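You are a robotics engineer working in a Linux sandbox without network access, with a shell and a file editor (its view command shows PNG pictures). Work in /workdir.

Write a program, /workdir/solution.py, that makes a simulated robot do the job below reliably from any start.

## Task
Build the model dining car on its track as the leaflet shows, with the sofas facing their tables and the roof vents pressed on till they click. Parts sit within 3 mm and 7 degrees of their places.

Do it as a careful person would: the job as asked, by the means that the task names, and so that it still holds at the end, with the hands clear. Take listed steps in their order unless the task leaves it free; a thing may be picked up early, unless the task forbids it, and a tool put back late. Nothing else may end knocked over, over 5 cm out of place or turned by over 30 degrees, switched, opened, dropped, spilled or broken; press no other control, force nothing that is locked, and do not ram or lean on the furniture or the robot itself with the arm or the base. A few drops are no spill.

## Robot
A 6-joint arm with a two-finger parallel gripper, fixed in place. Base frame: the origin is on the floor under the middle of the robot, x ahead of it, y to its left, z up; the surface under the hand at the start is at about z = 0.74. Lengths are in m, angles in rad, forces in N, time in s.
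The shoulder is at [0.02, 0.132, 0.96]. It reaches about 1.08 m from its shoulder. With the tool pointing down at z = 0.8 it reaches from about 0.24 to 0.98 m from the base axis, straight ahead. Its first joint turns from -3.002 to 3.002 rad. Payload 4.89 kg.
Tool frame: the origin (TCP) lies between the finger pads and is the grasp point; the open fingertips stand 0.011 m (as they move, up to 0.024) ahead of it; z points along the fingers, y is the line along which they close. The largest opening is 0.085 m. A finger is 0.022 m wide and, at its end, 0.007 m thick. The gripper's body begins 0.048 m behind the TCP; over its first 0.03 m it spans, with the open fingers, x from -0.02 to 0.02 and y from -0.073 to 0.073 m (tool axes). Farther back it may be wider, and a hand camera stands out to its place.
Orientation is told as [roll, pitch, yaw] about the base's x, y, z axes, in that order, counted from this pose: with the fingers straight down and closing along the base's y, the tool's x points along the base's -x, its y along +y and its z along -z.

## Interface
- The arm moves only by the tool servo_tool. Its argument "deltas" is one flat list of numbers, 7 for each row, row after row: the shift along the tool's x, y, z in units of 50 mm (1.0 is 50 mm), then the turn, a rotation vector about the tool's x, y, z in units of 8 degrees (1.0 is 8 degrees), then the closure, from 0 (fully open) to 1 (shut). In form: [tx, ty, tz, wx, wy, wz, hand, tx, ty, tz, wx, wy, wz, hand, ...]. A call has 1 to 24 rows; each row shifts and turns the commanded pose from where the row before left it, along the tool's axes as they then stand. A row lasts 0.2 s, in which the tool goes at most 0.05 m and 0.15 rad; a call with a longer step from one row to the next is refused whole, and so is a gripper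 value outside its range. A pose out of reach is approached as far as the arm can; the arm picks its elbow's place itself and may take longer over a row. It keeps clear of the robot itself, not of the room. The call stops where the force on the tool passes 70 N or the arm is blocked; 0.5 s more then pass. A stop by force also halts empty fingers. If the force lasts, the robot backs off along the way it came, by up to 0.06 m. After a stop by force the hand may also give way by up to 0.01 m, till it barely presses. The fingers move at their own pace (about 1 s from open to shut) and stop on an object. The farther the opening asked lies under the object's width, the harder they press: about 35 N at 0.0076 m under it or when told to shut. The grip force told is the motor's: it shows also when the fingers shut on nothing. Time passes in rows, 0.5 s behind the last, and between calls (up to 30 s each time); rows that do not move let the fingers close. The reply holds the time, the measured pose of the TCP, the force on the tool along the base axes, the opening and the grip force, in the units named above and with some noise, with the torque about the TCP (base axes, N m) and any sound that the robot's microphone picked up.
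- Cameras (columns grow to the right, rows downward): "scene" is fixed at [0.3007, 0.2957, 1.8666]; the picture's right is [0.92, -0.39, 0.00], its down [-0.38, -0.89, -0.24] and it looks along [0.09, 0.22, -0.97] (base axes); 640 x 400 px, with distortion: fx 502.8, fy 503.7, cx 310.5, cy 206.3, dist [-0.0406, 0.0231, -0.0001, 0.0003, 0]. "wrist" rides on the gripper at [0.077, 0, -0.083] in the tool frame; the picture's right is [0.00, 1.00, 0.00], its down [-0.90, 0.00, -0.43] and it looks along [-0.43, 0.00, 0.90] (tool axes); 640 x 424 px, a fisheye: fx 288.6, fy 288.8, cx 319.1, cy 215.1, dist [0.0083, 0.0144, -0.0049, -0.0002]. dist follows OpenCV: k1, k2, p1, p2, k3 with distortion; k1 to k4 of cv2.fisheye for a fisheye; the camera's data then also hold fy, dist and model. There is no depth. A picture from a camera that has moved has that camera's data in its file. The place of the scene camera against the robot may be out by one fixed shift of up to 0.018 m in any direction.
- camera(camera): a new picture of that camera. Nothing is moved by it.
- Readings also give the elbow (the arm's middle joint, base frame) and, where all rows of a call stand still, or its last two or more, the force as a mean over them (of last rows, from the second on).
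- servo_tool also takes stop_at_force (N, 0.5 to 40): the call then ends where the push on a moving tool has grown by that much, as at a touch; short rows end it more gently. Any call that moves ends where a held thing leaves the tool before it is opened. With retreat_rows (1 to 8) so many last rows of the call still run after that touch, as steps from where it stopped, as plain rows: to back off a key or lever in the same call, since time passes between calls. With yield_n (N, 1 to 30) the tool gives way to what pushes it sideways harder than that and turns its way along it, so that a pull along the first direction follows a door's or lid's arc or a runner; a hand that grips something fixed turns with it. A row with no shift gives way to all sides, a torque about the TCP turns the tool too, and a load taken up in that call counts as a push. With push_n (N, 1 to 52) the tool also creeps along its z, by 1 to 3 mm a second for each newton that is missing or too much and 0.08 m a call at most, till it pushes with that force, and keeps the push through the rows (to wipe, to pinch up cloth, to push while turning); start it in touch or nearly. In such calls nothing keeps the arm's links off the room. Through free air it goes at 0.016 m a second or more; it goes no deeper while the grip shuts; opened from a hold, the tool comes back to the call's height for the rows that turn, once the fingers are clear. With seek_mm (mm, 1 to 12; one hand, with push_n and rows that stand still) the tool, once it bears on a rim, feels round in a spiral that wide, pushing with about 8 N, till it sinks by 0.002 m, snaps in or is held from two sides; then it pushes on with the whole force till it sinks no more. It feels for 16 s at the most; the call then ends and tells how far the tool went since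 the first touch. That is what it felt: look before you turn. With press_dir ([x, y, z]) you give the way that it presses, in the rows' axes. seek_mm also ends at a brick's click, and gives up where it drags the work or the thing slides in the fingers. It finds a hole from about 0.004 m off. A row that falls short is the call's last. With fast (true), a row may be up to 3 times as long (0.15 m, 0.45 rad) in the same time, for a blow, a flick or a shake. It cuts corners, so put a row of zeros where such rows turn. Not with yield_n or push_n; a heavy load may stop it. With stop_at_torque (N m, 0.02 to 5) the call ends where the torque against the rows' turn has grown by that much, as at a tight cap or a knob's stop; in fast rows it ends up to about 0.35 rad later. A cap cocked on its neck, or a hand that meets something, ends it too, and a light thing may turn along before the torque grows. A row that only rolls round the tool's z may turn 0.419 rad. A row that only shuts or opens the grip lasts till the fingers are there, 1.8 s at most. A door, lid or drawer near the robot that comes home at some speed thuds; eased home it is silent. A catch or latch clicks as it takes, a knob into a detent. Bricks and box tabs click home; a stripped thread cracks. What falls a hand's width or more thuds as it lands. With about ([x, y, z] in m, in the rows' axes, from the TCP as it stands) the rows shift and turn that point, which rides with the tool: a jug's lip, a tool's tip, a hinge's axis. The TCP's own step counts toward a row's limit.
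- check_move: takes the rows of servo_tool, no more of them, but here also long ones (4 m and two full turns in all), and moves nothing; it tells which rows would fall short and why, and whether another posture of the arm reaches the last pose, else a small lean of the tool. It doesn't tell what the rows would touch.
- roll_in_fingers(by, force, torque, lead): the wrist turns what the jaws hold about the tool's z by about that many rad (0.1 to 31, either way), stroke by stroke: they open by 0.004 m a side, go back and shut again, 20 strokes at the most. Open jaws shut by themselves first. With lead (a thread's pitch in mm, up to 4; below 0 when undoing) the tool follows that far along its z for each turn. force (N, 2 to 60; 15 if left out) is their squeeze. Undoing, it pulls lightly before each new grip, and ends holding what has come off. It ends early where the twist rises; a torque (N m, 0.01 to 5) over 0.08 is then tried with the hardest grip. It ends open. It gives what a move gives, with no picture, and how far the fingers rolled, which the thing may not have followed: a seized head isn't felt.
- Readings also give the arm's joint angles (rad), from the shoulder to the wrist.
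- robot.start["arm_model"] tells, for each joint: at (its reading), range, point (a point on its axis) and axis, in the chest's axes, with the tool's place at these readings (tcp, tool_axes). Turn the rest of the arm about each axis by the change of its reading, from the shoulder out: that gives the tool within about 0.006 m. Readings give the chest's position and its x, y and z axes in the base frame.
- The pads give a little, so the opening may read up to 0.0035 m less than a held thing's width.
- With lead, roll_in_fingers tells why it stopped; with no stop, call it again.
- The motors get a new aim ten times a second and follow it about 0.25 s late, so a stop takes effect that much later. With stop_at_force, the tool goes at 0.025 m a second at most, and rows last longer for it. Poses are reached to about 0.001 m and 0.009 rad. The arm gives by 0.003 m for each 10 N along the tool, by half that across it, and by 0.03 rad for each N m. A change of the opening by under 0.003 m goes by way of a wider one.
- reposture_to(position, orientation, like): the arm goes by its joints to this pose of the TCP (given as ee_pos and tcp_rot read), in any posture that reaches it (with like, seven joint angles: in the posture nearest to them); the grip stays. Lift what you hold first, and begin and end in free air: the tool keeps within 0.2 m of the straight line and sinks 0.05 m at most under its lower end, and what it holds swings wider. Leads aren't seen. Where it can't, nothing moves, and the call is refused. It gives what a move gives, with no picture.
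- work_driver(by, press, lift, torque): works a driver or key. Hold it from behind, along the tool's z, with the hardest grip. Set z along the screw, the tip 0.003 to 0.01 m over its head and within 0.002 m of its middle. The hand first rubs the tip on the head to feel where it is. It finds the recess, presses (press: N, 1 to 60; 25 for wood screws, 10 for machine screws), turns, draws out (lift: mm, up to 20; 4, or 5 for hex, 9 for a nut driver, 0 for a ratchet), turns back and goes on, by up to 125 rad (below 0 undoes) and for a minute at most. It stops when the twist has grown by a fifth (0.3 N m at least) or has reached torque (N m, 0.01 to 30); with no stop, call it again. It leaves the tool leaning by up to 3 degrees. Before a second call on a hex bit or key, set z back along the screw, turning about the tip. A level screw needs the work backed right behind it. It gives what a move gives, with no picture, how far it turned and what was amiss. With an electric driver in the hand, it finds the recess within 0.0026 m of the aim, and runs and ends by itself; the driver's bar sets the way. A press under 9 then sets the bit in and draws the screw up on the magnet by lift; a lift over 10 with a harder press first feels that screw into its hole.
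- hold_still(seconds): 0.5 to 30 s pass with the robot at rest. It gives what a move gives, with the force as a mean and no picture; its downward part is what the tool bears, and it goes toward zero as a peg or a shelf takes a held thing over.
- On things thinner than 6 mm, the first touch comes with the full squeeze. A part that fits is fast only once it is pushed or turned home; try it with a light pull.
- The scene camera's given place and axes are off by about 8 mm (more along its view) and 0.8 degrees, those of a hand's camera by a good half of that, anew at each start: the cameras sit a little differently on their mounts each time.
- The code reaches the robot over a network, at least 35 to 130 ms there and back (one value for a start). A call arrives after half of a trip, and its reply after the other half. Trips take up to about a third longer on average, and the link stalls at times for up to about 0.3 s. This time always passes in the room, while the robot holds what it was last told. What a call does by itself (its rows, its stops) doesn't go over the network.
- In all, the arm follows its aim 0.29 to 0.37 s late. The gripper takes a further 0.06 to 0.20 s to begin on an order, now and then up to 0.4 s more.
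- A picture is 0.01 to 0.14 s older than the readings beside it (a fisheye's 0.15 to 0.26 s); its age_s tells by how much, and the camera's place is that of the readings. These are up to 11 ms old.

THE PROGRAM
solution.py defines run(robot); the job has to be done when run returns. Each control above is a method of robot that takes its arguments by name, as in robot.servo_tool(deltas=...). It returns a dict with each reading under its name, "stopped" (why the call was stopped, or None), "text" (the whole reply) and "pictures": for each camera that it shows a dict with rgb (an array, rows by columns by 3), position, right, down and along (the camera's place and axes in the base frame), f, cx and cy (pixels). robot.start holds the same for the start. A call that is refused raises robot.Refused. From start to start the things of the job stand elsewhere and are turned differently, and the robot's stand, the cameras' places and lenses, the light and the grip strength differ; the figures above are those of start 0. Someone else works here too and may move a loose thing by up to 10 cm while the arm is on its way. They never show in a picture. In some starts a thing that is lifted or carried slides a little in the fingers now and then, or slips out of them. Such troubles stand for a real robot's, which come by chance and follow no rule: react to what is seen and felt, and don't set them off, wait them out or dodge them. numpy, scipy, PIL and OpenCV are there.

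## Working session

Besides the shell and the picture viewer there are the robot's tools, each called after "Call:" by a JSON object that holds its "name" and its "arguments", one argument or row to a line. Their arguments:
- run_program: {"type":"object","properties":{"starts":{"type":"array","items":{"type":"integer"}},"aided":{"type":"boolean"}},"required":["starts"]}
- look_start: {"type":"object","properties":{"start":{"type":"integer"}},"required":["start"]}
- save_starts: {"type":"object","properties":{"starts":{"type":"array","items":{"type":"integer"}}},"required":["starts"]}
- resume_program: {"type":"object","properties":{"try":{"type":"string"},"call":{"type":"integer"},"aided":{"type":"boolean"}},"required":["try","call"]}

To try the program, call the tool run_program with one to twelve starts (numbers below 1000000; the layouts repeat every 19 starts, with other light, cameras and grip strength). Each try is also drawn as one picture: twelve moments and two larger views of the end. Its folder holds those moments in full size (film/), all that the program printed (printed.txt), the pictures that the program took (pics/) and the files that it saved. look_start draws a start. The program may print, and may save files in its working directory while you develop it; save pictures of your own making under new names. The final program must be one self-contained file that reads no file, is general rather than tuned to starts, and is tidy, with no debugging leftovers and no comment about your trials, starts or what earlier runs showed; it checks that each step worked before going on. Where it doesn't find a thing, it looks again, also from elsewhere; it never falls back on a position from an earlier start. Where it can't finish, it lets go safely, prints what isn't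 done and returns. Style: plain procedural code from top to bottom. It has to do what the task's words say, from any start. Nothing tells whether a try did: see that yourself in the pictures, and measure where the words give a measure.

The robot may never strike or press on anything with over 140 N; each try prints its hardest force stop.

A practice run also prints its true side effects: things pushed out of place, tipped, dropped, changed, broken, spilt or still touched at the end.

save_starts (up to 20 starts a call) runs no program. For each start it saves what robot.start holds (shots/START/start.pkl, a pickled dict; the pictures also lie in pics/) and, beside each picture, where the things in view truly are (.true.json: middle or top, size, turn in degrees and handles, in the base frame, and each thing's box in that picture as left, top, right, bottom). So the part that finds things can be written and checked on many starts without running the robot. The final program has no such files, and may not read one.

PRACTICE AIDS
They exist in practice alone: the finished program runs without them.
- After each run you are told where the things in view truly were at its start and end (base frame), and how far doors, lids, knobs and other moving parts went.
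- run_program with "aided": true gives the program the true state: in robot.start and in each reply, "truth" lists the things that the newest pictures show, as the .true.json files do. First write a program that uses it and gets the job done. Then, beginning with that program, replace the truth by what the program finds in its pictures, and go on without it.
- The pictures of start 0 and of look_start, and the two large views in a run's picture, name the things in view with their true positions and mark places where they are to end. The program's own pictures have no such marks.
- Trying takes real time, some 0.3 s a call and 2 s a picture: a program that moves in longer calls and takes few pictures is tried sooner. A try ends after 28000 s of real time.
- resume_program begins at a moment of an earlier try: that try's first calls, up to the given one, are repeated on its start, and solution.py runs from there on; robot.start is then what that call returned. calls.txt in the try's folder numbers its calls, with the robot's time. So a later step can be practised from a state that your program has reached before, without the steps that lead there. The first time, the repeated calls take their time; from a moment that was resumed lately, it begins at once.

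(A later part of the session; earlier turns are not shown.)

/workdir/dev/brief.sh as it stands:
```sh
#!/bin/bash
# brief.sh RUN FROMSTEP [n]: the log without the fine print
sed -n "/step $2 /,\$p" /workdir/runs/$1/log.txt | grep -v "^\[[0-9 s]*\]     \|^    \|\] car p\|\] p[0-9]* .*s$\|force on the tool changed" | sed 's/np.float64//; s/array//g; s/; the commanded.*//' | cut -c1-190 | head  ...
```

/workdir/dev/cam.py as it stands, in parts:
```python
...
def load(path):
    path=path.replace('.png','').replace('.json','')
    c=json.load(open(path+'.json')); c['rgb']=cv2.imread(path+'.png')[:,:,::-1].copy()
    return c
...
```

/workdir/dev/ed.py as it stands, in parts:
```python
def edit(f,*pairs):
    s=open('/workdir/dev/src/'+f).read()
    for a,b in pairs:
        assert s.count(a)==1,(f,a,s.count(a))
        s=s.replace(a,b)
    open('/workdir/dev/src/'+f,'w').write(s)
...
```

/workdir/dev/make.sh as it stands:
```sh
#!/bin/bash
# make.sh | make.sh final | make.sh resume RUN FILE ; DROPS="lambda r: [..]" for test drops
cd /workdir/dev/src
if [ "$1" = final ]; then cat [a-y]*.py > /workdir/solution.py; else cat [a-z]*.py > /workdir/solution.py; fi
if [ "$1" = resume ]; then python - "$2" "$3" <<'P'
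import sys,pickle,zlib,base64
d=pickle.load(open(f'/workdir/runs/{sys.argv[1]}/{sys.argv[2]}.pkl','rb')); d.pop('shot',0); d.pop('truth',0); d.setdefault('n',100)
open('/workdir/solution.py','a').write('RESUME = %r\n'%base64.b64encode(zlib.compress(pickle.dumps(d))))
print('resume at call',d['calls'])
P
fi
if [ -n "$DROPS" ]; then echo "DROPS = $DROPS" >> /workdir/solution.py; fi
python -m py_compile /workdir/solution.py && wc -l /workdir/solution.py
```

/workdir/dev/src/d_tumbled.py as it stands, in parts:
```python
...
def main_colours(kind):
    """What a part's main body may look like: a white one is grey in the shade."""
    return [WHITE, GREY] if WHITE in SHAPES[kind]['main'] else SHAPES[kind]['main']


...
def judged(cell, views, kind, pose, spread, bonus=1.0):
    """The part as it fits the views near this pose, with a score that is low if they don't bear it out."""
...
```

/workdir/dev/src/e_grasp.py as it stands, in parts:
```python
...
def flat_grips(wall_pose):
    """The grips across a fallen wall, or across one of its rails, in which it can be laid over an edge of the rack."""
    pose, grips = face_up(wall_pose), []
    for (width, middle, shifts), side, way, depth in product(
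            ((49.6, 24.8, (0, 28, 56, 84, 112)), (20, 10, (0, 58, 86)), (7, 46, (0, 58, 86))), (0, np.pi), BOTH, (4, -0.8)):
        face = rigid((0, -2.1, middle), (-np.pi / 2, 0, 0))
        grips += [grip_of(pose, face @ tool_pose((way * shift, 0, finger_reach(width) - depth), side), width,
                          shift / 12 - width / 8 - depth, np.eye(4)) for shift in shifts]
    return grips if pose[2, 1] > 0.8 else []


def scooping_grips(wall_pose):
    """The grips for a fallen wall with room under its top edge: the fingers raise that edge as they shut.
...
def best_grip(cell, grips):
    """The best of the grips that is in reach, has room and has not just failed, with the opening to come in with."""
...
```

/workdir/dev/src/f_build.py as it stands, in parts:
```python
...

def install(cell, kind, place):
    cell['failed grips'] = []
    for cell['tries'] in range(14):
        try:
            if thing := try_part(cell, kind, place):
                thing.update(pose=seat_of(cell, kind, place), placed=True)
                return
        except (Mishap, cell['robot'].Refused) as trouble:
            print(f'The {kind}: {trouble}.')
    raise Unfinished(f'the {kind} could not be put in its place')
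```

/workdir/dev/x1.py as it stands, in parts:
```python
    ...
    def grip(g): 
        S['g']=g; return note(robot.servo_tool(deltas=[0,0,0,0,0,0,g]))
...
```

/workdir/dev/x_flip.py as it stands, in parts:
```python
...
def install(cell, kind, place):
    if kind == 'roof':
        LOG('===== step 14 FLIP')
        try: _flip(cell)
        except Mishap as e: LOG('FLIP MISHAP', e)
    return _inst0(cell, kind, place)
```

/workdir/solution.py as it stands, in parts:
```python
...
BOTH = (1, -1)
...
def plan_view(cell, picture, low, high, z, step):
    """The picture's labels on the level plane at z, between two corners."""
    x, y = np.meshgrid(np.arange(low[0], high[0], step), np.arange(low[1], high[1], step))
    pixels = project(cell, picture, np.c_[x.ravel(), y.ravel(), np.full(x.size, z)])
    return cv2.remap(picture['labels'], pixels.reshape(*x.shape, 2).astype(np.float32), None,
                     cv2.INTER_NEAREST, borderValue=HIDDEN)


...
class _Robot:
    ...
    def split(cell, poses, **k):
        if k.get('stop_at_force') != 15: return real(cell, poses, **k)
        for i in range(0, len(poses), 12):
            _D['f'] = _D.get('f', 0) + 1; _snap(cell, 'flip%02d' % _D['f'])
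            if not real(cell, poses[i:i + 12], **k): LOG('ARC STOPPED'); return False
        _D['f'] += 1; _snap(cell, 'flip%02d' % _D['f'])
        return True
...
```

```bash
cd /workdir; cat runs/02[0-59]_*/log.txt | grep MISHAP | sed 's/.*MISHAP //; s/ (next.*//' | sort | uniq -c | sort -rn | head -40; dev/make.sh final; awk 'length>120{print FILENAME": "FNR": "length}' solution.py | wc -l; python -m pyflakes solution.py 2>&1 | head; awk 'length>120{print FNR": "$0}' solution.py
```

```text
     28 wall it could not be taken
     27 wall it slipped out of the fingers
     13 wall it did not come to bear on the ends
     13 vent it would not go in
     13 bogie it slipped out of the fingers
     11 floor it slipped out of the fingers
      9 wall there is no way to grip it
      9 table it could not be taken
      9 roof there is no way to grip it
      9 roof it slipped out of the fingers
      8 vent it slipped out of the fingers
      7 sofa it slipped out of the fingers
      5 vent it could not be taken
      5 table it slipped out of the fingers
      5 sofa it could not be taken
      4 end it slipped out of the fingers
      3 wall the arm did not get to where it had to go
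      3 roof it sits askew in the fingers
      3 bogie it could not be taken
      2 wall it would not go in
      1 table there is no way to get at it
      1 table it would not go in
      1 table it sits askew in the fingers
      1 table it is not where it was
      1 sofa test drop failed
      1 sofa it sits askew in the fingers
      1 it slipped out of the fingers
      1 end it could not be taken
      1 counter it could not be taken
1672 /workdir/solution.py
5
python3.13: No module named pyflakes
899:     mask = np.isin(plan_view(cell, view, point - span, point + span, point[2], step), main_colours(kind)).astype(np.uint8)
1010:     options = [judged(cell, views, kind, last_pose, free, 1.05), *(judged(cell, views, kind, pose, free) for pose in poses)]
1154:             ((49.6, 24.8, (0, 28, 56, 84, 112)), (20, 10, (0, 58, 86)), (7, 46, (0, 58, 86))), (0, np.pi), BOTH, (4, -0.8)):
1316:     costs = np.linalg.norm(spots - held['pose'][:3, 3], axis=1) + 3 * (abs(np.hypot(*spots[:, :2].T) - 630) - 170).clip(0)
1337:         poses = [pose for pose in ledges if best_grip(cell, [grip for grip in scooping_grips(pose) if grip['rest'] is None])]
```

```bash
cd /workdir; cat > /tmp/mv.py <<'E'
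import pickle,glob,numpy as np,collections
C=collections.Counter(); n=0
for run in sorted(glob.glob('/workdir/runs/0[12]*_start*')):
    fs=sorted(glob.glob(run+'/p0[0-3]*.pkl'))
    if len(fs)<30: continue
    n+=1
    first={}; seen=collections.defaultdict(list)
    for f in sorted(glob.glob(run+'/p*.pkl'))[::3]:
        try: d=pickle.load(open(f,'rb'))
        except Exception: continue
        for t in d['truth'] or []:
            if t['name'] in('slotted rack','leaflet','track plinth'):
                c=np.array(t['centre'])
                if t['name'] in first and np.linalg.norm(c-first[t['name']])>.004: print(run[14:],f[-8:],t['name'],(c-first[t['name']]).round(3)); first[t['name']]=c
                first.setdefault(t['name'],c)
print(n)
E
timeout 500 python /tmp/mv.py | head -30
```

```text
69
```

```bash
cd /workdir; dev/brief.sh 029_start50 0 14; echo; grep -h "MISHAP" -A4 runs/029_start51/log.txt | grep -v "^\[[0-9 s]*\]     " | cut -c1-200 | head
```

```text
[30 75s] ===== step 0 bogie (112, 0, 21, 0) real 91
[33 82s] found bogie [488.09 336.75 740.69  53.67] tilt 0 TRUE d [-0.1 -0.8 -3. ] yaw -126.0 tilt 0
[33 82s] grip of 24 0.0s ('fit', [54.0, -0.0], 46, 57, ([ 0.  ,  0.  , 30.55]), 'cost 0.5', 'stretch 431')
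[40 96s] pick p015 gap 46.0 F [-0.08 -0.07  0.14] [ 0.35  0.    0.15  0.   -2.    0.  ] TRUE d [-0. -1. -3.] yaw -127.0 tilt 0
[42 101s] in hand p016 [ 0.36  0.21  0.02 -0.08  0.2   1.1 ] gap 46.0  TRUE d [ 0.21 -0.08  2.58] tilt 0
[43 103s] hover [-0.01  0.41 12.48  1.92 -0.2  -1.68] TRUE d [ 0.7 -0.8 -3.5] yaw -45.0 tilt 0
[46 111s] lower -> -0.12
[49 114s] CHECK p017 bogie True vs seat [ 0.46 -0.14 -3.49] TRUE d [-0.3 -0.1 -3. ] yaw -45.0 tilt 0
[49 114s] ===== step 1 bogie (-112, 0, 21, 0) real 135
[52 120s] found bogie [178.53 637.52 740.69 138.86] tilt 0 TRUE d [ 0.5 -0.5 -3. ] yaw -41.0 tilt 0
[52 120s] grip of 24 0.1s ('fit', [-221.0, 0.0], 46, 57, ([ 0.  ,  0.  , 30.55]), 'cost 1.2', 'stretch 537')
[55 127s] MISHAP bogie it could not be taken (next t03) tool [178.02 637.51 800.1  -41.29] line ['g', 'g', 'pick_up']
[65 150s] p023 [117. 675. 913.  31.] 1.3s +sofa(190,730,12|1.58) -sofa(190,731,7|1.88)
[65 150s] LOCATE p020-023 37s [178.53 637.52 740.69 138.86] -> (([ 97.11, 664.2 , 739.73, 135.96]), 'tilt 1', (1.703538859089119), 'TRUE d [-0.2 -0.4 -2. ] yaw -44.0 tilt 0')

[223 485s] MISHAP end it slipped out of the fingers (next t12) tool [612.1  401.96 929.7  -42.6 ] line ['insert', 'insert', 'travel', 'g', 'g', 'follow', 'note_reading', 'note_reading']
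[232 509s] p058 [670. 462. 906. -14.] 0.6s
[232 509s] p058 [670. 462. 906. -14.] 0.7s
[232 509s] p058 [670. 462. 906. -14.] 0.6s
[232 509s] LOCATE p055-058 45s [611.67 402.36 879.48 137.4 ] -> (array([ 646.07,  438.5 ,  768.31, -138.61]), 'tilt 91', np.float64(1.617626788767034), 'TRUE d [0.1 0.6 0.1] yaw 45.0 tilt 91')
```

```bash
cd /workdir/dev; python - <<'E'
from ed import *
edit('d_tumbled.py',
("""    mask = np.isin(plan_view(cell, view, point - span, point + span, point[2], step), main_colours(kind)).astype(np.uint8)
""","""    labels = plan_view(cell, view, point - span, point + span, point[2], step)
    mask = np.isin(labels, main_colours(kind)).astype(np.uint8)
"""),
("""    options = [judged(cell, views, kind, last_pose, free, 1.05), *(judged(cell, views, kind, pose, free) for pose in poses)]
""","""    options = [judged(cell, views, kind, last_pose, free, 1.05)]
    options += [judged(cell, views, kind, pose, free) for pose in poses]
"""))
edit('e_grasp.py',
("""    for (width, middle, shifts), side, way, depth in product(
            ((49.6, 24.8, (0, 28, 56, 84, 112)), (20, 10, (0, 58, 86)), (7, 46, (0, 58, 86))), (0, np.pi), BOTH, (4, -0.8)):
""","""    spans = (49.6, 24.8, (0, 28, 56, 84, 112)), (20, 10, (0, 58, 86)), (7, 46, (0, 58, 86))
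    for (width, middle, shifts), side, way, depth in product(spans, (0, np.pi), BOTH, (4, -0.8)):
"""),
("""    costs = np.linalg.norm(spots - held['pose'][:3, 3], axis=1) + 3 * (abs(np.hypot(*spots[:, :2].T) - 630) - 170).clip(0)
""","""    awkward = (abs(np.hypot(*spots[:, :2].T) - 630) - 170).clip(0)
    costs = np.linalg.norm(spots - held['pose'][:3, 3], axis=1) + 3 * awkward
"""),
("""        poses = [pose for pose in ledges if best_grip(cell, [grip for grip in scooping_grips(pose) if grip['rest'] is None])]
""","""        poses = [pose for pose in ledges
                 if best_grip(cell, [grip for grip in scooping_grips(pose) if grip['rest'] is None])]
"""))
edit('f_build.py',
("""def install(cell, kind, place):
    cell['failed grips'] = []
    for cell['tries'] in range(14):
        try:
""","""def install(cell, kind, place):
    \"\"\"Carry out one step of the leaflet, trying again where something goes wrong.\"\"\"
    cell['failed grips'] = []
    for tries in range(14):
        cell['tries'] = tries
        try:
"""))
E
./make.sh final; cat > /tmp/unused.py <<'E'
import ast,collections
src=open('/workdir/solution.py').read(); T=ast.parse(src)
loads=collections.Counter(n.id for n in ast.walk(T) if isinstance(n,ast.Name) and isinstance(n.ctx,ast.Load))
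for n in T.body:
    if isinstance(n,(ast.FunctionDef,ast.ClassDef)) and not loads[n.name]: print('unused def',n.name)
    if isinstance(n,ast.Assign):
        for m in ast.walk(n):
            if isinstance(m,ast.Name) and isinstance(m.ctx,ast.Store) and not loads[m.id]: print('unused const',m.id)
    if isinstance(n,ast.FunctionDef):
        st={m.id for m in ast.walk(n) if isinstance(m,ast.Name) and isinstance(m.ctx,ast.Store)}|{a.arg for m in ast.walk(n) if isinstance(m,ast.arguments) for a in m.args}
        ld={m.id for m in ast.walk(n) if isinstance(m,ast.Name) and isinstance(m.ctx,ast.Load)}
        if st-ld-{'_'}: print(n.name,st-ld-{'_'})
print([i+1 for i,l in enumerate(src.split('\n')) if len(l)>120])
E
python /tmp/unused.py
```

```text
1678 /workdir/solution.py
unused def run
[]
```

```bash
cd /workdir/dev; rm -rf src_029; cp -r src src_029; sed -i "s/    if kind == 'roof':$/    if kind == 'roof' and _D['rng'].random() < 0.4:/" x_flip.py; tail -7 x_flip.py; DROPS="lambda r: [int(r.integers(0,10)), int(r.choice([10,11,14,2])), int(r.choice([12,13,15,16]))]" ./make.sh && cat x_flip.py >> ../solution.py; python -m py_compile ../solution.py
```

```text
    _D['f'] += 1; _snap(cell, 'flip%02d' % _D['f'])
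def install(cell, kind, place):
    if kind == 'roof' and _D['rng'].random() < 0.4:
        LOG('===== step 14 FLIP')
        try: _flip(cell)
        except Mishap as e: LOG('FLIP MISHAP', e)
    return _inst0(cell, kind, place)
1814 /workdir/solution.py
```

Call:
{"name": "run_program", "arguments": {
  "starts": [53,55,56,58,59,60,61,62,68,69,70,71],
  "aided": true
}}

```text
start 53: the program ran to its end; ended at 1434 s after 595 calls; force stops 0; side effects: none; picture: runs/031_start53/film.png
truly, at the start (base frame, m): bogie middle [0.23, 0.574, 0.755], turned -25.0 degrees; bogie middle [0.89, 0.394, 0.755], turned -156.0 degrees; carriage floor middle [0.426, 0.398, 0.781], turned 120.0 degrees; model sofa middle [0.21, 0.728, 0.754], turned 111.0 degrees; model sofa middle [0.481, 0.946, 0.754], turned -75.0 degrees; model sofa middle [0.692, 0.236, 0.754], turned -55.0 degrees; model sofa middle [0.678, 0.085, 0.754], turned 174.0 degrees; model table middle [0.469, 0.725, 0.75], turned -152.0 degrees; model table middle [0.294, 0.635, 0.75], turned -112.0 degrees; model counter middle [0.331, 0.675, 0.759], turned 60.0 degrees; carriage end middle [0.572, 0.209, 0.765], turned -145.0 degrees; carriage end middle [0.744, 0.298, 0.765], turned -61.0 degrees; window wall middle [0.3, 0.81, 0.771], turned -37.0 degrees; window wall middle [0.33, 0.85, 0.771], turned -37.0 degrees; carriage roof middle [0.65, 0.558, 0.748], turned -45.0 degrees; roof vent middle [0.678, 0.365, 0.747], turned 92.0 degrees
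truly, at the end (base frame, m): carriage floor middle [0.505, 0.506, 0.824], turned -45.0 degrees; carriage end middle [0.405, 0.604, 0.818], turned 135.0 degrees; carriage end middle [0.603, 0.408, 0.818], turned -44.0 degrees; window wall middle [0.487, 0.49, 0.818], turned -45.0 degrees; carriage roof middle [0.504, 0.506, 0.85], turned -45.0 degrees; roof vent middle [0.407, 0.603, 0.866], turned -74.0 degrees; roof vent middle [0.602, 0.409, 0.866], turned -32.0 degrees; track plinth middle [0.506, 0.506, 0.756], turned -45.0 degrees; leaflet middle [0.693, 0.778, 0.873], turned -47.0 degrees
The floor: it slipped out of the fingers.
The floor: it could not be taken.
The counter: it slipped out of the fingers.
The vent: it slipped out of the fingers.
The dining car is built.

start 55: the program ran to its end; ended at 1044 s after 407 calls; force stops 0; side effects: car side1 is still touched; picture: runs/031_start55/film.png
truly, at the start (base frame, m): bogie middle [0.568, 0.527, 0.755], turned 59.0 degrees; bogie middle [0.686, -0.299, 0.755], turned -135.0 degrees; carriage floor middle [0.532, 0.129, 0.781], turned -88.0 degrees; model sofa middle [0.536, 0.655, 0.754], turned 12.0 degrees; model sofa middle [0.576, 0.433, 0.754], turned 126.0 degrees; model sofa middle [0.499, -0.068, 0.754], turned 15.0 degrees; model sofa middle [0.69, -0.086, 0.754], turned -99.0 degrees; model table middle [0.536, 0.368, 0.75], turned -175.0 degrees; model table middle [0.48, 0.54, 0.75], turned -42.0 degrees; model counter middle [0.475, 0.328, 0.759], turned -125.0 degrees; carriage end middle [0.778, -0.14, 0.765], turned -99.0 degrees; carriage end middle [0.508, -0.298, 0.765], turned -21.0 degrees; window wall middle [0.693, 0.523, 0.771], turned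 -98.0 degrees; window wall middle [0.742, 0.516, 0.771], turned -98.0 degrees; carriage roof middle [0.8, 0.167, 0.748], turned -97.0 degrees; roof vent middle [0.796, -0.022, 0.747], turned 49.0 degrees
truly, at the end (base frame, m): bogie middle [0.665, 0.262, 0.776], turned -90.0 degrees; carriage floor middle [0.665, 0.149, 0.824], turned 90.0 degrees; model sofa middle [0.665, 0.248, 0.807], turned 90.0 degrees; model sofa middle [0.664, 0.051, 0.807], turned -90.0 degrees; model sofa middle [0.665, 0.103, 0.807], turned 90.0 degrees; model table middle [0.664, 0.077, 0.803], turned -91.0 degrees; model table middle [0.664, 0.221, 0.803], turned -90.0 degrees; carriage end middle [0.665, 0.009, 0.818], turned -90.0 degrees; carriage end middle [0.665, 0.289, 0.818], turned 90.0 degrees; window wall middle [0.691, 0.523, 0.771], turned -98.0 degrees; window wall middle [0.726, 0.323, 0.765], turned -83.0 degrees; carriage roof middle [0.8, 0.167, 0.748], turned -97.0 degrees; roof vent middle [0.796, -0.022, 0.747], turned 49.0 degrees; roof vent middle [0.887, -0.19, 0.747], turned 136.0 degrees; slotted rack middle [0.717, 0.52, 0.75], turned -98.0 degrees; track plinth middle [0.665, 0.15, 0.756], turned -90.0 degrees
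The table: it slipped out of the fingers.
The sofa: it slipped out of the fingers.
The end: it slipped out of the fingers.
The wall: it slipped out of the fingers.
The wall: there is no room to lay it down.
The wall: there is no room to lay it down.
The wall: there is no room to lay it down.
The wall: there is no room to lay it down.
The wall: there is no room to lay it down.
The wall: there is no room to lay it down.
The wall: there is no room to lay it down.
The wall: there is no room to lay it down.
The wall: there is no room to lay it down.
The wall: there is no room to lay it down.
The wall: there is no room to lay it down.
The wall: there is no room to lay it down.
The wall: there is no room to lay it down.
Not finished: the wall could not be put in its place. Not in place: wall, wall, roof, vent, vent
While clearing away: there is no room to lay it down.
While clearing away: there is no room to lay it down.

start 56: the program ran to its end; ended at 1573 s after 672 calls; force stops 0; side effects: none; picture: runs/031_start56/film.png
truly, at the start (base frame, m): bogie middle [0.215, 0.69, 0.755], turned 68.0 degrees; bogie middle [0.542, 0.301, 0.755], turned 79.0 degrees; carriage floor middle [0.356, 0.452, 0.781], turned 133.0 degrees; model sofa middle [0.139, 0.967, 0.754], turned -47.0 degrees; model sofa middle [0.077, 0.768, 0.754], turned 71.0 degrees; model sofa middle [0.488, 0.197, 0.754], turned 93.0 degrees; model sofa middle [0.396, 0.294, 0.754], turned -128.0 degrees; model table middle [0.125, 0.817, 0.75], turned -96.0 degrees; model table middle [0.145, 0.652, 0.75], turned 150.0 degrees; model counter middle [0.121, 0.574, 0.759], turned -141.0 degrees; carriage end middle [0.624, 0.442, 0.765], turned -180.0 degrees; carriage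 end middle [0.68, 0.127, 0.765], turned -146.0 degrees; window wall middle [0.26, 0.829, 0.771], turned -44.0 degrees; window wall middle [0.295, 0.865, 0.771], turned -44.0 degrees; carriage roof middle [0.567, 0.622, 0.748], turned -46.0 degrees; roof vent middle [0.709, 0.416, 0.747], turned -105.0 degrees
truly, at the end (base frame, m): carriage floor middle [0.4, 0.541, 0.824], turned -45.0 degrees; carriage end middle [0.303, 0.64, 0.818], turned 135.0 degrees; window wall middle [0.384, 0.524, 0.818], turned 135.0 degrees; carriage roof middle [0.4, 0.541, 0.85], turned 135.0 degrees; roof vent middle [0.304, 0.639, 0.866], turned 179.0 degrees; roof vent middle [0.497, 0.443, 0.866], turned -26.0 degrees; track plinth middle [0.4, 0.541, 0.756], turned -45.0 degrees; slotted rack middle [0.278, 0.847, 0.75], turned -44.0 degrees; leaflet middle [0.591, 0.826, 0.873], turned -42.0 degrees
The table: it slipped out of the fingers.
The end: it slipped out of the fingers.
The vent: it slipped out of the fingers.
The dining car is built.

start 58: the program ran to its end; ended at 1187 s after 515 calls; force stops 0; side effects: none; picture: runs/031_start58/film.png
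truly, at the start (base frame, m): bogie middle [0.503, 0.559, 0.755], turned 48.0 degrees; bogie middle [0.481, -0.216, 0.755], turned 72.0 degrees; carriage floor middle [0.466, 0.073, 0.781], turned -85.0 degrees; model sofa middle [0.508, 0.472, 0.754], turned -134.0 degrees; model sofa middle [0.577, 0.459, 0.754], turned 107.0 degrees; model sofa middle [0.691, -0.256, 0.754], turned 168.0 degrees; model sofa middle [0.551, -0.28, 0.754], turned -44.0 degrees; model table middle [0.523, 0.281, 0.75], turned -135.0 degrees; model table middle [0.453, 0.358, 0.75], turned 13.0 degrees; model counter middle [0.548, 0.408, 0.759], turned 175.0 degrees; carriage end middle [0.613, -0.408, 0.765], turned -69.0 degrees; carriage end middle [0.584, -0.2, 0.765], turned -60.0 degrees; window wall middle [0.727, 0.423, 0.771], turned -95.0 degrees; window wall middle [0.777, 0.418, 0.771], turned -95.0 degrees; carriage roof middle [0.754, 0.05, 0.748], turned -95.0 degrees; roof vent middle [0.613, -0.264, 0.747], turned -11.0 degrees
truly, at the end (base frame, m): carriage floor middle [0.616, 0.1, 0.824], turned 90.0 degrees; carriage end middle [0.615, 0.239, 0.818], turned 89.0 degrees; window wall middle [0.592, 0.1, 0.818], turned 90.0 degrees; carriage roof middle [0.616, 0.1, 0.85], turned 90.0 degrees; roof vent middle [0.616, -0.038, 0.866], turned 148.0 degrees; roof vent middle [0.616, 0.237, 0.866], turned 180.0 degrees; track plinth middle [0.615, 0.1, 0.756], turned -90.0 degrees; slotted rack middle [0.752, 0.421, 0.75], turned -95.0 degrees; leaflet middle [0.937, 0.007, 0.873], turned -95.0 degrees
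The sofa: it slipped out of the fingers.
The sofa: it could not be taken.
The roof: it slipped out of the fingers.
The vent: it slipped out of the fingers.
The dining car is built.

start 59: the program ran to its end; ended at 2045 s after 755 calls; force stops 0; side effects: none; picture: runs/031_start59/film.png
truly, at the start (base frame, m): bogie middle [0.165, 0.49, 0.755], turned -39.0 degrees; bogie middle [0.614, 0.292, 0.755], turned 72.0 degrees; carriage floor middle [0.324, 0.359, 0.781], turned -45.0 degrees; model sofa middle [0.269, 0.597, 0.754], turned -166.0 degrees; model sofa middle [0.124, 0.817, 0.754], turned -69.0 degrees; model sofa middle [0.672, -0.03, 0.754], turned -12.0 degrees; model sofa middle [0.602, 0.145, 0.754], turned 23.0 degrees; model table middle [0.484, 0.705, 0.75], turned -96.0 degrees; model table middle [0.074, 0.574, 0.75], turned -9.0 degrees; model counter middle [0.181, 0.566, 0.759], turned -176.0 degrees; carriage end middle [0.672, 0.225, 0.765], turned 52.0 degrees; carriage end middle [0.49, 0.163, 0.765], turned 73.0 degrees; window wall middle [0.277, 0.721, 0.771], turned -43.0 degrees; window wall middle [0.311, 0.758, 0.771], turned -43.0 degrees; carriage roof middle [0.525, 0.527, 0.748], turned -33.0 degrees; roof vent middle [0.643, 0.377, 0.747], turned 78.0 degrees
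truly, at the end (base frame, m): carriage floor middle [0.435, 0.435, 0.824], turned 135.0 degrees; carriage end middle [0.336, 0.533, 0.818], turned 136.0 degrees; window wall middle [0.418, 0.418, 0.818], turned 135.0 degrees; carriage roof middle [0.435, 0.435, 0.85], turned 136.0 degrees; roof vent middle [0.533, 0.338, 0.866], turned 155.0 degrees; roof vent middle [0.337, 0.532, 0.866], turned 94.0 degrees; track plinth middle [0.435, 0.434, 0.756], turned -45.0 degrees; slotted rack middle [0.294, 0.74, 0.75], turned -43.0 degrees
The bogie: it slipped out of the fingers.
The sofa: it slipped out of the fingers.
The sofa: it slipped out of the fingers.
The sofa: it could not be taken.
The end: it slipped out of the fingers.
The vent: it slipped out of the fingers.
The vent: it slipped out of the fingers.
The dining car is built.

start 60: the program ran to its end; ended at 1503 s after 631 calls; force stops 0; side effects: none; picture: runs/031_start60/film.png
truly, at the start (base frame, m): bogie middle [0.603, 0.471, 0.755], turned 18.0 degrees; bogie middle [0.523, -0.096, 0.755], turned -34.0 degrees; carriage floor middle [0.555, 0.14, 0.781], turned -96.0 degrees; model sofa middle [0.494, 0.484, 0.754], turned -31.0 degrees; model sofa middle [0.658, 0.629, 0.754], turned -92.0 degrees; model sofa middle [0.537, -0.304, 0.754], turned 85.0 degrees; model sofa middle [0.495, -0.23, 0.754], turned -104.0 degrees; model table middle [0.704, 0.411, 0.75], turned -143.0 degrees; model table middle [0.505, 0.614, 0.75], turned 87.0 degrees; model counter middle [0.576, 0.622, 0.759], turned -84.0 degrees; carriage end middle [0.554, -0.2, 0.765], turned -17.0 degrees; carriage end middle [0.711, -0.142, 0.765], turned 7.0 degrees; window wall middle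 [0.788, 0.433, 0.771], turned -90.0 degrees; window wall middle [0.838, 0.433, 0.771], turned -90.0 degrees; carriage roof middle [0.759, 0.091, 0.748], turned -89.0 degrees; roof vent middle [0.666, -0.243, 0.747], turned 128.0 degrees
truly, at the end (base frame, m): carriage floor middle [0.666, 0.15, 0.824], turned -90.0 degrees; carriage end middle [0.667, 0.289, 0.818], turned 90.0 degrees; window wall middle [0.643, 0.149, 0.818], turned -90.0 degrees; carriage roof middle [0.667, 0.15, 0.85], turned 90.0 degrees; roof vent middle [0.666, 0.287, 0.866], turned 61.0 degrees; roof vent middle [0.666, 0.012, 0.866], turned 20.0 degrees; track plinth middle [0.665, 0.15, 0.756], turned -90.0 degrees; slotted rack middle [0.813, 0.433, 0.75], turned -90.0 degrees; leaflet middle [0.937, 0.056, 0.873], turned -92.0 degrees
The sofa: it slipped out of the fingers.
The end: it slipped out of the fingers.
The wall: it slipped out of the fingers.
The dining car is built.

start 61: the program ran to its end; ended at 1378 s after 514 calls; force stops 0; side effects: none; picture: runs/031_start61/film.png
truly, at the start (base frame, m): bogie middle [0.144, 0.542, 0.755], turned -69.0 degrees; bogie middle [0.592, 0.321, 0.755], turned 78.0 degrees; carriage floor middle [0.299, 0.504, 0.781], turned -44.0 degrees; model sofa middle [0.245, 0.713, 0.754], turned 80.0 degrees; model sofa middle [0.071, 0.779, 0.754], turned -179.0 degrees; model sofa middle [0.864, 0.358, 0.754], turned 123.0 degrees; model sofa middle [0.775, 0.151, 0.754], turned 14.0 degrees; model table middle [0.104, 0.703, 0.75], turned -83.0 degrees; model table middle [0.253, 0.436, 0.75], turned 49.0 degrees; model counter middle [0.187, 0.679, 0.759], turned -160.0 degrees; carriage end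 middle [0.755, 0.374, 0.765], turned 91.0 degrees; carriage end middle [0.624, 0.166, 0.765], turned 79.0 degrees; window wall middle [0.289, 0.803, 0.771], turned -42.0 degrees; window wall middle [0.322, 0.84, 0.771], turned -42.0 degrees; carriage roof middle [0.57, 0.552, 0.748], turned -31.0 degrees; roof vent middle [0.441, 0.25, 0.747], turned -61.0 degrees
truly, at the end (base frame, m): bogie middle [0.356, 0.584, 0.776], turned 135.0 degrees; carriage floor middle [0.436, 0.505, 0.824], turned -45.0 degrees; model sofa middle [0.469, 0.473, 0.807], turned 136.0 degrees; model sofa middle [0.109, 0.689, 0.749], turned 1.0 degrees; model sofa middle [0.505, 0.437, 0.807], turned -45.0 degrees; model sofa middle [0.775, 0.151, 0.754], turned 14.0 degrees; model table middle [0.385, 0.556, 0.803], turned 135.0 degrees; model table middle [0.487, 0.455, 0.803], turned 135.0 degrees; model counter middle [0.435, 0.505, 0.812], turned 135.0 degrees; carriage end middle [0.755, 0.374, 0.765], turned 91.0 degrees; carriage end middle [0.624, 0.166, 0.765], turned 79.0 degrees; window wall middle [0.289, 0.803, 0.771], turned -42.0 degrees; window wall middle [0.322, 0.84, 0.771], turned -42.0 degrees; carriage roof middle [0.57, 0.552, 0.748], turned -31.0 degrees; roof vent middle [0.441, 0.25, 0.747], turned -61.0 degrees; roof vent middle [0.572, 0.208, 0.747], turned 73.0 degrees
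The table: it slipped out of the fingers.
The sofa: it slipped out of the fingers.
Not finished: the sofa could not be put in its place. Not in place: sofa, sofa, end, end, wall, wall, roof, vent, vent

start 62: the program ran to its end; ended at 1676 s after 703 calls; force stops 0; side effects: none; picture: runs/031_start62/film.png
truly, at the start (base frame, m): bogie middle [0.203, 0.705, 0.755], turned 166.0 degrees; bogie middle [0.664, 0.283, 0.755], turned 64.0 degrees; carriage floor middle [0.311, 0.449, 0.781], turned 148.0 degrees; model sofa middle [0.065, 0.73, 0.754], turned 52.0 degrees; model sofa middle [0.008, 0.707, 0.754], turned -94.0 degrees; model sofa middle [0.589, 0.359, 0.754], turned -92.0 degrees; model sofa middle [0.772, 0.19, 0.754], turned -174.0 degrees; model table middle [0.398, 0.87, 0.75], turned -32.0 degrees; model table middle [0.121, 0.749, 0.75], turned 53.0 degrees; model counter middle [0.168, 0.646, 0.759], turned 52.0 degrees; carriage end middle [0.695, 0.385, 0.765], turned -76.0 degrees; carriage end middle [0.527, 0.209, 0.765], turned 84.0 degrees; window wall middle [0.234, 0.834, 0.771], turned -49.0 degrees; window wall middle [0.272, 0.867, 0.771], turned -49.0 degrees; carriage roof middle [0.518, 0.585, 0.748], turned -44.0 degrees; roof vent middle [0.589, 0.621, 0.747], turned -35.0 degrees
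truly, at the end (base frame, m): carriage floor middle [0.4, 0.541, 0.824], turned -45.0 degrees; carriage end middle [0.302, 0.64, 0.818], turned 133.0 degrees; window wall middle [0.383, 0.524, 0.818], turned -45.0 degrees; carriage roof middle [0.4, 0.541, 0.85], turned 135.0 degrees; roof vent middle [0.303, 0.639, 0.866], turned -112.0 degrees; roof vent middle [0.496, 0.443, 0.866], turned -9.0 degrees; track plinth middle [0.4, 0.541, 0.756], turned -45.0 degrees; slotted rack middle [0.253, 0.851, 0.75], turned -49.0 degrees; leaflet middle [0.655, 0.769, 0.873], turned -42.0 degrees
The sofa: it slipped out of the fingers.
The end: it slipped out of the fingers.
The wall: it slipped out of the fingers.
The dining car is built.

start 68: the program ran to its end; ended at 668 s after 274 calls; force stops 7, the hardest at 84 N; side effects: none; picture: runs/031_start68/film.png
truly, at the start (base frame, m): bogie middle [-0.013, 0.617, 0.755], turned 167.0 degrees; bogie middle [0.429, 0.19, 0.755], turned -57.0 degrees; carriage floor middle [0.252, 0.407, 0.781], turned -48.0 degrees; model sofa middle [0.106, 0.671, 0.754], turned 94.0 degrees; model sofa middle [0.186, 0.628, 0.754], turned 116.0 degrees; model sofa middle [0.706, 0.232, 0.754], turned -93.0 degrees; model sofa middle [0.621, 0.079, 0.754], turned 73.0 degrees; model table middle [0.385, 0.792, 0.75], turned 159.0 degrees; model table middle [0.115, 0.578, 0.75], turned 49.0 degrees; model counter middle [0.145, 0.405, 0.759], turned -101.0 degrees; carriage end middle [0.631, 0.259, 0.765], turned 62.0 degrees; carriage end middle [0.522, 0.14, 0.765], turned -31.0 degrees; window wall middle [0.198, 0.734, 0.771], turned -48.0 degrees; window wall middle [0.235, 0.767, 0.771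], turned -48.0 degrees; carriage roof middle [0.517, 0.463, 0.748], turned -51.0 degrees; roof vent middle [0.472, 0.089, 0.747], turned -162.0 degrees
truly, at the end (base frame, m): bogie middle [0.444, 0.355, 0.776], turned 135.0 degrees; carriage floor middle [0.365, 0.434, 0.824], turned -45.0 degrees; model sofa middle [0.084, 0.684, 0.754], turned 153.0 degrees; model sofa middle [0.397, 0.401, 0.807], turned 135.0 degrees; model sofa middle [0.717, 0.308, 0.804], turned -105.0 degrees; model sofa middle [0.621, 0.079, 0.754], turned 73.0 degrees; model table middle [0.315, 0.485, 0.803], turned 135.0 degrees; model table middle [0.415, 0.383, 0.803], turned 135.0 degrees; model counter middle [0.365, 0.434, 0.812], turned -45.0 degrees; carriage end middle [0.708, 0.331, 0.765], turned 50.0 degrees; carriage end middle [0.522, 0.14, 0.765], turned -31.0 degrees; window wall middle [0.198, 0.734, 0.771], turned -48.0 degrees; window wall middle [0.235, 0.767, 0.771], turned -48.0 degrees; carriage roof middle [0.517, 0.463, 0.748], turned -51.0 degrees; roof vent middle [0.472, 0.089, 0.747], turned -162.0 degrees; roof vent middle [0.5, 0.059, 0.747], turned 8.0 degrees
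The sofa: it slipped out of the fingers.
The sofa: the arm did not get to where it had to go.
The sofa: the arm did not get to where it had to go.
The sofa: the arm did not get to where it had to go.
The sofa: the arm did not get to where it had to go.
The sofa: the arm did not get to where it had to go.
The sofa: the arm did not get to where it had to go.
The sofa: the arm did not get to where it had to go.
The sofa: the arm did not get to where it had to go.
The sofa: the arm did not get to where it had to go.
The sofa: the arm did not get to where it had to go.
The sofa: the arm did not get to where it had to go.
The sofa: the arm did not get to where it had to go.
The sofa: the arm did not get to where it had to go.
The sofa: the arm did not get to where it had to go.
Not finished: the sofa could not be put in its place. Not in place: sofa, sofa, sofa, end, end, wall, wall, roof, vent, vent

start 69: the program ran to its end; ended at 1675 s after 673 calls; force stops 0; side effects: none; picture: runs/031_start69/film.png
truly, at the start (base frame, m): bogie middle [0.179, 0.637, 0.755], turned -41.0 degrees; bogie middle [0.488, 0.336, 0.755], turned -126.0 degrees; carriage floor middle [0.354, 0.51, 0.781], turned -50.0 degrees; model sofa middle [0.288, 0.759, 0.754], turned 34.0 degrees; model sofa middle [0.19, 0.731, 0.754], turned -173.0 degrees; model sofa middle [0.333, 0.433, 0.754], turned 50.0 degrees; model sofa middle [0.701, 0.396, 0.754], turned 126.0 degrees; model table middle [0.184, 0.831, 0.75], turned -9.0 degrees; model table middle [0.499, 0.882, 0.75], turned 33.0 degrees; model counter middle [0.228, 0.504, 0.759], turned 76.0 degrees; carriage end middle [0.62, 0.396, 0.765], turned -26.0 degrees; carriage end middle [0.738,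 0.226, 0.765], turned -165.0 degrees; window wall middle [0.286, 0.849, 0.771], turned -45.0 degrees; window wall middle [0.322, 0.884, 0.771], turned -45.0 degrees; carriage roof middle [0.601, 0.595, 0.748], turned 139.0 degrees; roof vent middle [0.601, 0.266, 0.747], turned 31.0 degrees
truly, at the end (base frame, m): carriage floor middle [0.436, 0.576, 0.824], turned -45.0 degrees; carriage end middle [0.534, 0.477, 0.818], turned -44.0 degrees; carriage end middle [0.336, 0.675, 0.818], turned 135.0 degrees; window wall middle [0.419, 0.559, 0.818], turned 135.0 degrees; carriage roof middle [0.435, 0.576, 0.85], turned -45.0 degrees; roof vent middle [0.338, 0.673, 0.866], turned -14.0 degrees; roof vent middle [0.533, 0.479, 0.866], turned 121.0 degrees; track plinth middle [0.435, 0.576, 0.756], turned -45.0 degrees; slotted rack middle [0.304, 0.867, 0.75], turned -45.0 degrees; leaflet middle [0.735, 0.737, 0.873], turned -48.0 degrees
The sofa: it slipped out of the fingers.
The sofa: it could not be taken.
The wall: it slipped out of the fingers.
The roof: it could not be taken.
The roof: it slipped out of the fingers.
The dining car is built.

start 70: the program ran to its end; ended at 930 s after 373 calls; force stops 0; side effects: car sofa0 on the floor; picture: runs/031_start70/film.png
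truly, at the start (base frame, m): bogie middle [0.263, 0.636, 0.755], turned 112.0 degrees; bogie middle [0.785, 0.241, 0.755], turned 92.0 degrees; carriage floor middle [0.412, 0.435, 0.781], turned -45.0 degrees; model sofa middle [0.311, 0.43, 0.754], turned 11.0 degrees; model sofa middle [0.136, 0.728, 0.754], turned 80.0 degrees; model sofa middle [0.575, 0.213, 0.754], turned 112.0 degrees; model sofa middle [0.4, 0.35, 0.754], turned 35.0 degrees; model table middle [0.304, 0.709, 0.75], turned 108.0 degrees; model table middle [0.208, 0.548, 0.75], turned -154.0 degrees; model counter middle [0.168, 0.62, 0.759], turned 156.0 degrees; carriage end middle [0.826, 0.381, 0.765], turned -82.0 degrees; carriage end middle [0.702, 0.359, 0.765], turned -19.0 degrees; window wall middle [0.322, 0.799, 0.771], turned -47.0 degrees; window wall middle [0.359, 0.833, 0.771], turned -47.0 degrees; carriage roof middle [0.593, 0.577, 0.748], turned -42.0 degrees; roof vent middle [0.685, 0.232, 0.747], turned 31.0 degrees
truly, at the end (base frame, m): carriage floor middle [0.506, 0.505, 0.824], turned 135.0 degrees; model sofa middle [-0.335, 0.311, 0.009], turned -39.0 degrees; model sofa middle [0.474, 0.538, 0.807], turned -46.0 degrees; model sofa middle [0.575, 0.435, 0.807], turned -45.0 degrees; model sofa middle [0.538, 0.472, 0.807], turned 135.0 degrees; model table middle [0.556, 0.453, 0.803], turned 135.0 degrees; model table middle [0.455, 0.556, 0.803], turned 135.0 degrees; model counter middle [0.506, 0.504, 0.812], turned 134.0 degrees; carriage end middle [0.826, 0.381, 0.765], turned -82.0 degrees; carriage end middle [0.702, 0.359, 0.765], turned -19.0 degrees; window wall middle [0.322, 0.799, 0.771], turned -47.0 degrees; window wall middle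 [0.359, 0.833, 0.771], turned -47.0 degrees; carriage roof middle [0.593, 0.577, 0.748], turned -42.0 degrees; roof vent middle [0.685, 0.232, 0.747], turned 31.0 degrees; roof vent middle [0.601, 0.271, 0.747], turned 59.0 degrees; leaflet middle [0.634, 0.769, 0.873], turned -46.0 degrees
The floor: it slipped out of the fingers.
The sofa: it slipped out of the fingers.
Not finished: no sofa was found. Not in place: sofa, end, end, wall, wall, roof, vent, vent

start 71: the program ran to its end; ended at 1319 s after 575 calls; force stops 0; side effects: none; picture: runs/031_start71/film.png
truly, at the start (base frame, m): bogie middle [0.165, 0.542, 0.755], turned -5.0 degrees; bogie middle [0.64, 0.163, 0.755], turned -31.0 degrees; carriage floor middle [0.368, 0.359, 0.781], turned -46.0 degrees; model sofa middle [0.244, 0.578, 0.754], turned -70.0 degrees; model sofa middle [0.065, 0.59, 0.754], turned -92.0 degrees; model sofa middle [0.794, 0.228, 0.754], turned -125.0 degrees; model sofa middle [0.372, 0.222, 0.754], turned 50.0 degrees; model table middle [0.171, 0.702, 0.75], turned -34.0 degrees; model table middle [0.386, 0.625, 0.75], turned 176.0 degrees; model counter middle [0.45, 0.765, 0.759], turned 85.0 degrees; carriage end middle [0.613, 0.297, 0.765], turned 153.0 degrees; carriage end middle [0.585, 0.048, 0.765], turned -5.0 degrees; window wall middle [0.24, 0.743, 0.771], turned -45.0 degrees; window wall middle [0.275, 0.778, 0.771], turned -45.0 degrees; carriage roof middle [0.555, 0.484, 0.748], turned -45.0 degrees; roof vent middle [0.557, 0.171, 0.747], turned -171.0 degrees
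truly, at the end (base frame, m): carriage floor middle [0.435, 0.434, 0.824], turned 135.0 degrees; carriage end middle [0.534, 0.336, 0.818], turned -45.0 degrees; carriage end middle [0.336, 0.532, 0.818], turned 136.0 degrees; window wall middle [0.419, 0.417, 0.818], turned 135.0 degrees; carriage roof middle [0.435, 0.434, 0.85], turned 135.0 degrees; roof vent middle [0.533, 0.337, 0.866], turned 6.0 degrees; roof vent middle [0.338, 0.531, 0.866], turned -159.0 degrees; track plinth middle [0.435, 0.435, 0.756], turned -45.0 degrees; slotted rack middle [0.257, 0.76, 0.75], turned -45.0 degrees; leaflet middle [0.685, 0.625, 0.873], turned -30.0 degrees
The counter: it slipped out of the fingers.
The roof: it slipped out of the fingers.
The vent: it slipped out of the fingers.
The dining car is built.
```

```bash
cd /workdir; echo == 68; dev/brief.sh 031_start68 7 32; echo == 70; dev/brief.sh 031_start70 6 60 | grep -v "hover\|lower\|in hand\|CHECK" | tail -n +5| head -30
```

```text
== 68
[242 587s] ===== step 7 sofa (98, 0, 53, 3.141592653589793) real 820
[246 596s] found sofa [706.18 231.44 740.23  87.28] tilt 0 TRUE d [-0.2  0.6 -0.6] yaw -93.0 tilt 0
[246 596s] grip of 12 0.3s None
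[246 596s] grip of 2175 4.2s ('SHIFT', [87.0, 15.0], 36, np.int64(47), ([-12.51,   0.  ,  30.97]), 'cost 4.7', 'stretch 549')
[253 613s] pick p061 gap 36.1 F [0.   0.12 0.46] [ 0.88  0.   -0.44  0.   -4.5   0.  ] TRUE d [-0.4  0.9  0.4] yaw -92.0 tilt 0
[254 617s] MISHAP sofa the arm did not get to where it had to go (next t12) tool [ 717.31  296.71  812.3  -105.11] line ['set_down', 'g', 'set_down', 'travel']
[255 620s] STOPPED stopped in row 7: the force on the tool passed its limit at 80 N (the readings are from after the stop)
[255 620s] MISHAP sofa the arm did not get to where it had to go (next t13) tool [ 719.31  296.51  812.7  -105.11] line ['set_down', 'g', 'set_down', 'travel']
[256 623s] MISHAP sofa the arm did not get to where it had to go (next t14) tool [ 716.51  296.71  811.2  -104.89] line ['set_down', 'g', 'set_down', 'travel']
[257 626s] STOPPED stopped in row 7: the force on the tool passed its limit at 84 N (the readings are from after the stop)
[257 626s] MISHAP sofa the arm did not get to where it had to go (next t15) tool [ 718.61  295.81  811.8  -105.11] line ['set_down', 'g', 'set_down', 'travel']
[258 629s] MISHAP sofa the arm did not get to where it had to go (next t16) tool [ 715.21  297.41  810.9  -104.6 ] line ['set_down', 'g', 'set_down', 'travel']
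[259 632s] STOPPED stopped in row 6: the force on the tool passed its limit at 84 N (the readings are from after the stop)
[259 632s] MISHAP sofa the arm did not get to where it had to go (next t17) tool [ 717.41  296.51  811.1  -105.11] line ['set_down', 'g', 'set_down', 'travel']
[260 635s] MISHAP sofa the arm did not get to where it had to go (next t18) tool [ 715.51  297.01  810.4  -104.71] line ['set_down', 'g', 'set_down', 'travel']
[261 638s] STOPPED stopped in row 6: the force on the tool passed its limit at 80 N (the readings are from after the stop)
[261 638s] MISHAP sofa the arm did not get to where it had to go (next t19) tool [ 718.01  295.91  810.3  -105.06] line ['set_down', 'g', 'set_down', 'travel']
[262 641s] MISHAP sofa the arm did not get to where it had to go (next t20) tool [ 715.01  297.11  809.5  -104.89] line ['set_down', 'g', 'set_down', 'travel']
[263 643s] STOPPED stopped in row 6: the force on the tool passed its limit at 78 N (the readings are from after the stop)
[263 643s] MISHAP sofa the arm did not get to where it had to go (next t21) tool [ 718.01  296.01  810.1  -105.  ] line ['set_down', 'g', 'set_down', 'travel']
[264 646s] MISHAP sofa the arm did not get to where it had to go (next t22) tool [ 716.61  298.81  809.4  -104.89] line ['set_down', 'g', 'set_down', 'travel']
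[265 649s] STOPPED stopped in row 6: the force on the tool passed its limit at 76 N (the readings are from after the stop)
[265 649s] MISHAP sofa the arm did not get to where it had to go (next t23) tool [ 718.41  297.71  809.8  -105.  ] line ['set_down', 'g', 'set_down', 'travel']
[266 652s] MISHAP sofa the arm did not get to where it had to go (next t24) tool [ 715.31  297.71  808.5  -104.71] line ['set_down', 'g', 'set_down', 'travel']
[267 655s] STOPPED stopped in row 6: the force on the tool passed its limit at 72 N (the readings are from after the stop)
[267 655s] MISHAP sofa the arm did not get to where it had to go (next t25) tool [ 717.51  296.61  808.4  -104.89] line ['set_down', 'g', 'set_down', 'travel']
[273 665s] set down [718.34 308.36 760.3   74.97] tilt 0 track [339.1  160.65  20.07]
[274 668s] fix [ 0.11 -4.27  2.99  1.9   1.44 -5.2 ] [ 0.71 -0.19  0.  ] [ 77.     0.03 -83.2 ] table 740.23 real 946
== 70
[189 438s] ===== step 7 sofa (98, 0, 53, 3.141592653589793) real 637
[192 445s] found sofa [575.51 213.83 740.34 -68.16] tilt 0 TRUE d [-0.5 -0.8 -0.7] yaw 112.0 tilt 0
[192 445s] grip of 12 0.1s ('fit', [-68.0, 0.0], 36, 47, ([ 0.  ,  0.  , 25.92]), 'cost 1.3', 'stretch 444')
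[198 459s] pick p046 gap 36.1 F [-0.02  0.03  0.1 ] [-0.04  0.   -0.15  0.    2.    0.  ] TRUE d [ 0.3  0.3 -0.7] yaw 112.0 tilt 0
[208 483s] ===== step 8 sofa (-46, 0, 53, 3.141592653589793) real 694
[212 492s] found sofa [ 136.36  729.01  740.34 -100.63] tilt 0 TRUE d [-0.4 -1.  -0.7] yaw 80.0 tilt 0
[212 492s] grip of 12 0.1s ('fit', [79.0, 0.0], 36, 47, ([ 0.  ,  0.  , 25.92]), 'cost 0.1', 'stretch 623')
[219 505s] pick p050 gap 36.1 F [0.03 0.04 0.09] [-0.07  0.   -0.55  0.   -0.    0.  ] TRUE d [-0.2 -0.9  0.3] yaw 80.0 tilt 0
[220 508s] TEST DROP sofa [ 261.07  658.16  799.24 -146.6 ] track [-280.64  -65.33   58.9 ]
[222 511s] MISHAP sofa it slipped out of the fingers (next t11) tool [ 261.32  657.97  824.5  -147.11] line ['insert', 'travel', 'partial', 'set_opening', 'g', 'g', 'follow', 'note_reading',
[233 536s] LOCATE p051-054 56s [ 261.34  658.17  799.14 -147.11] -> (([ 259.8 ,  659.41,  740.36, -148.25]), 'tilt 0', (1.8825612576527775), 'TRUE d [ 0.2 -0.4 -0.7] yaw 32.0 tilt 0')
[233 536s] found sofa [ 259.8   659.41  740.36 -148.25] tilt 0 TRUE d [ 0.2 -0.4 -0.7] yaw 32.0 tilt 0
[233 536s] grip of 12 0.1s ('fit', [32.0, 0.0], 36, 47, ([ 0.  ,  0.  , 25.92]), 'cost 0.5', 'stretch 578')
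[243 569s] pick p055 gap 36.1 F [ 0.1   0.21 -0.07] [-0.13  0.    0.53  0.   -4.    0.  ] TRUE d [-0.  -0.2  0.3] yaw 32.0 tilt 0
[256 593s] ===== step 9 sofa (-98, 0, 53, 0) real 837
[265 612s] p060 [ 209.  746. 1045. -106.] 2.2s +roof(602,574,138|1.40) -roof(594,577,138|1.70)
[301 701s] p073 [ 661.  209. 1045.  123.] 1.2s +vent(684,233,-3|1.87) +vent(596,271,-0|1.37) -vent(601,270,-0|1.63) -vent(685,233,2|1.62)
[317 742s] LOCATE p076-079 36s [434.98 435.18 740.34 -45.  ] -> None
[326 773s] LOCATE p080-083 51s [625.92 626.09 740.34 -45.  ] -> None
[336 806s] LOCATE p084-087 45s [208.73 746.33 740.34 -45.  ] -> None
[347 840s] LOCATE p088-091 39s [746.09 208.88 740.34 -45.  ] -> None
[360 882s] LOCATE p092-095 51s [435.02 901.87 740.34 -45.  ] -> None
[372 920s] LOCATE p096-099 53s [901.67 435.14 740.34 -45.  ] -> None
[373 930s] fix [-0.34  0.41  3.48  1.04 -2.15 -0.27] [0.12 0.47 0.  ] [ 76.86  -0.01 -83.14] table 740.34 real 1265
```

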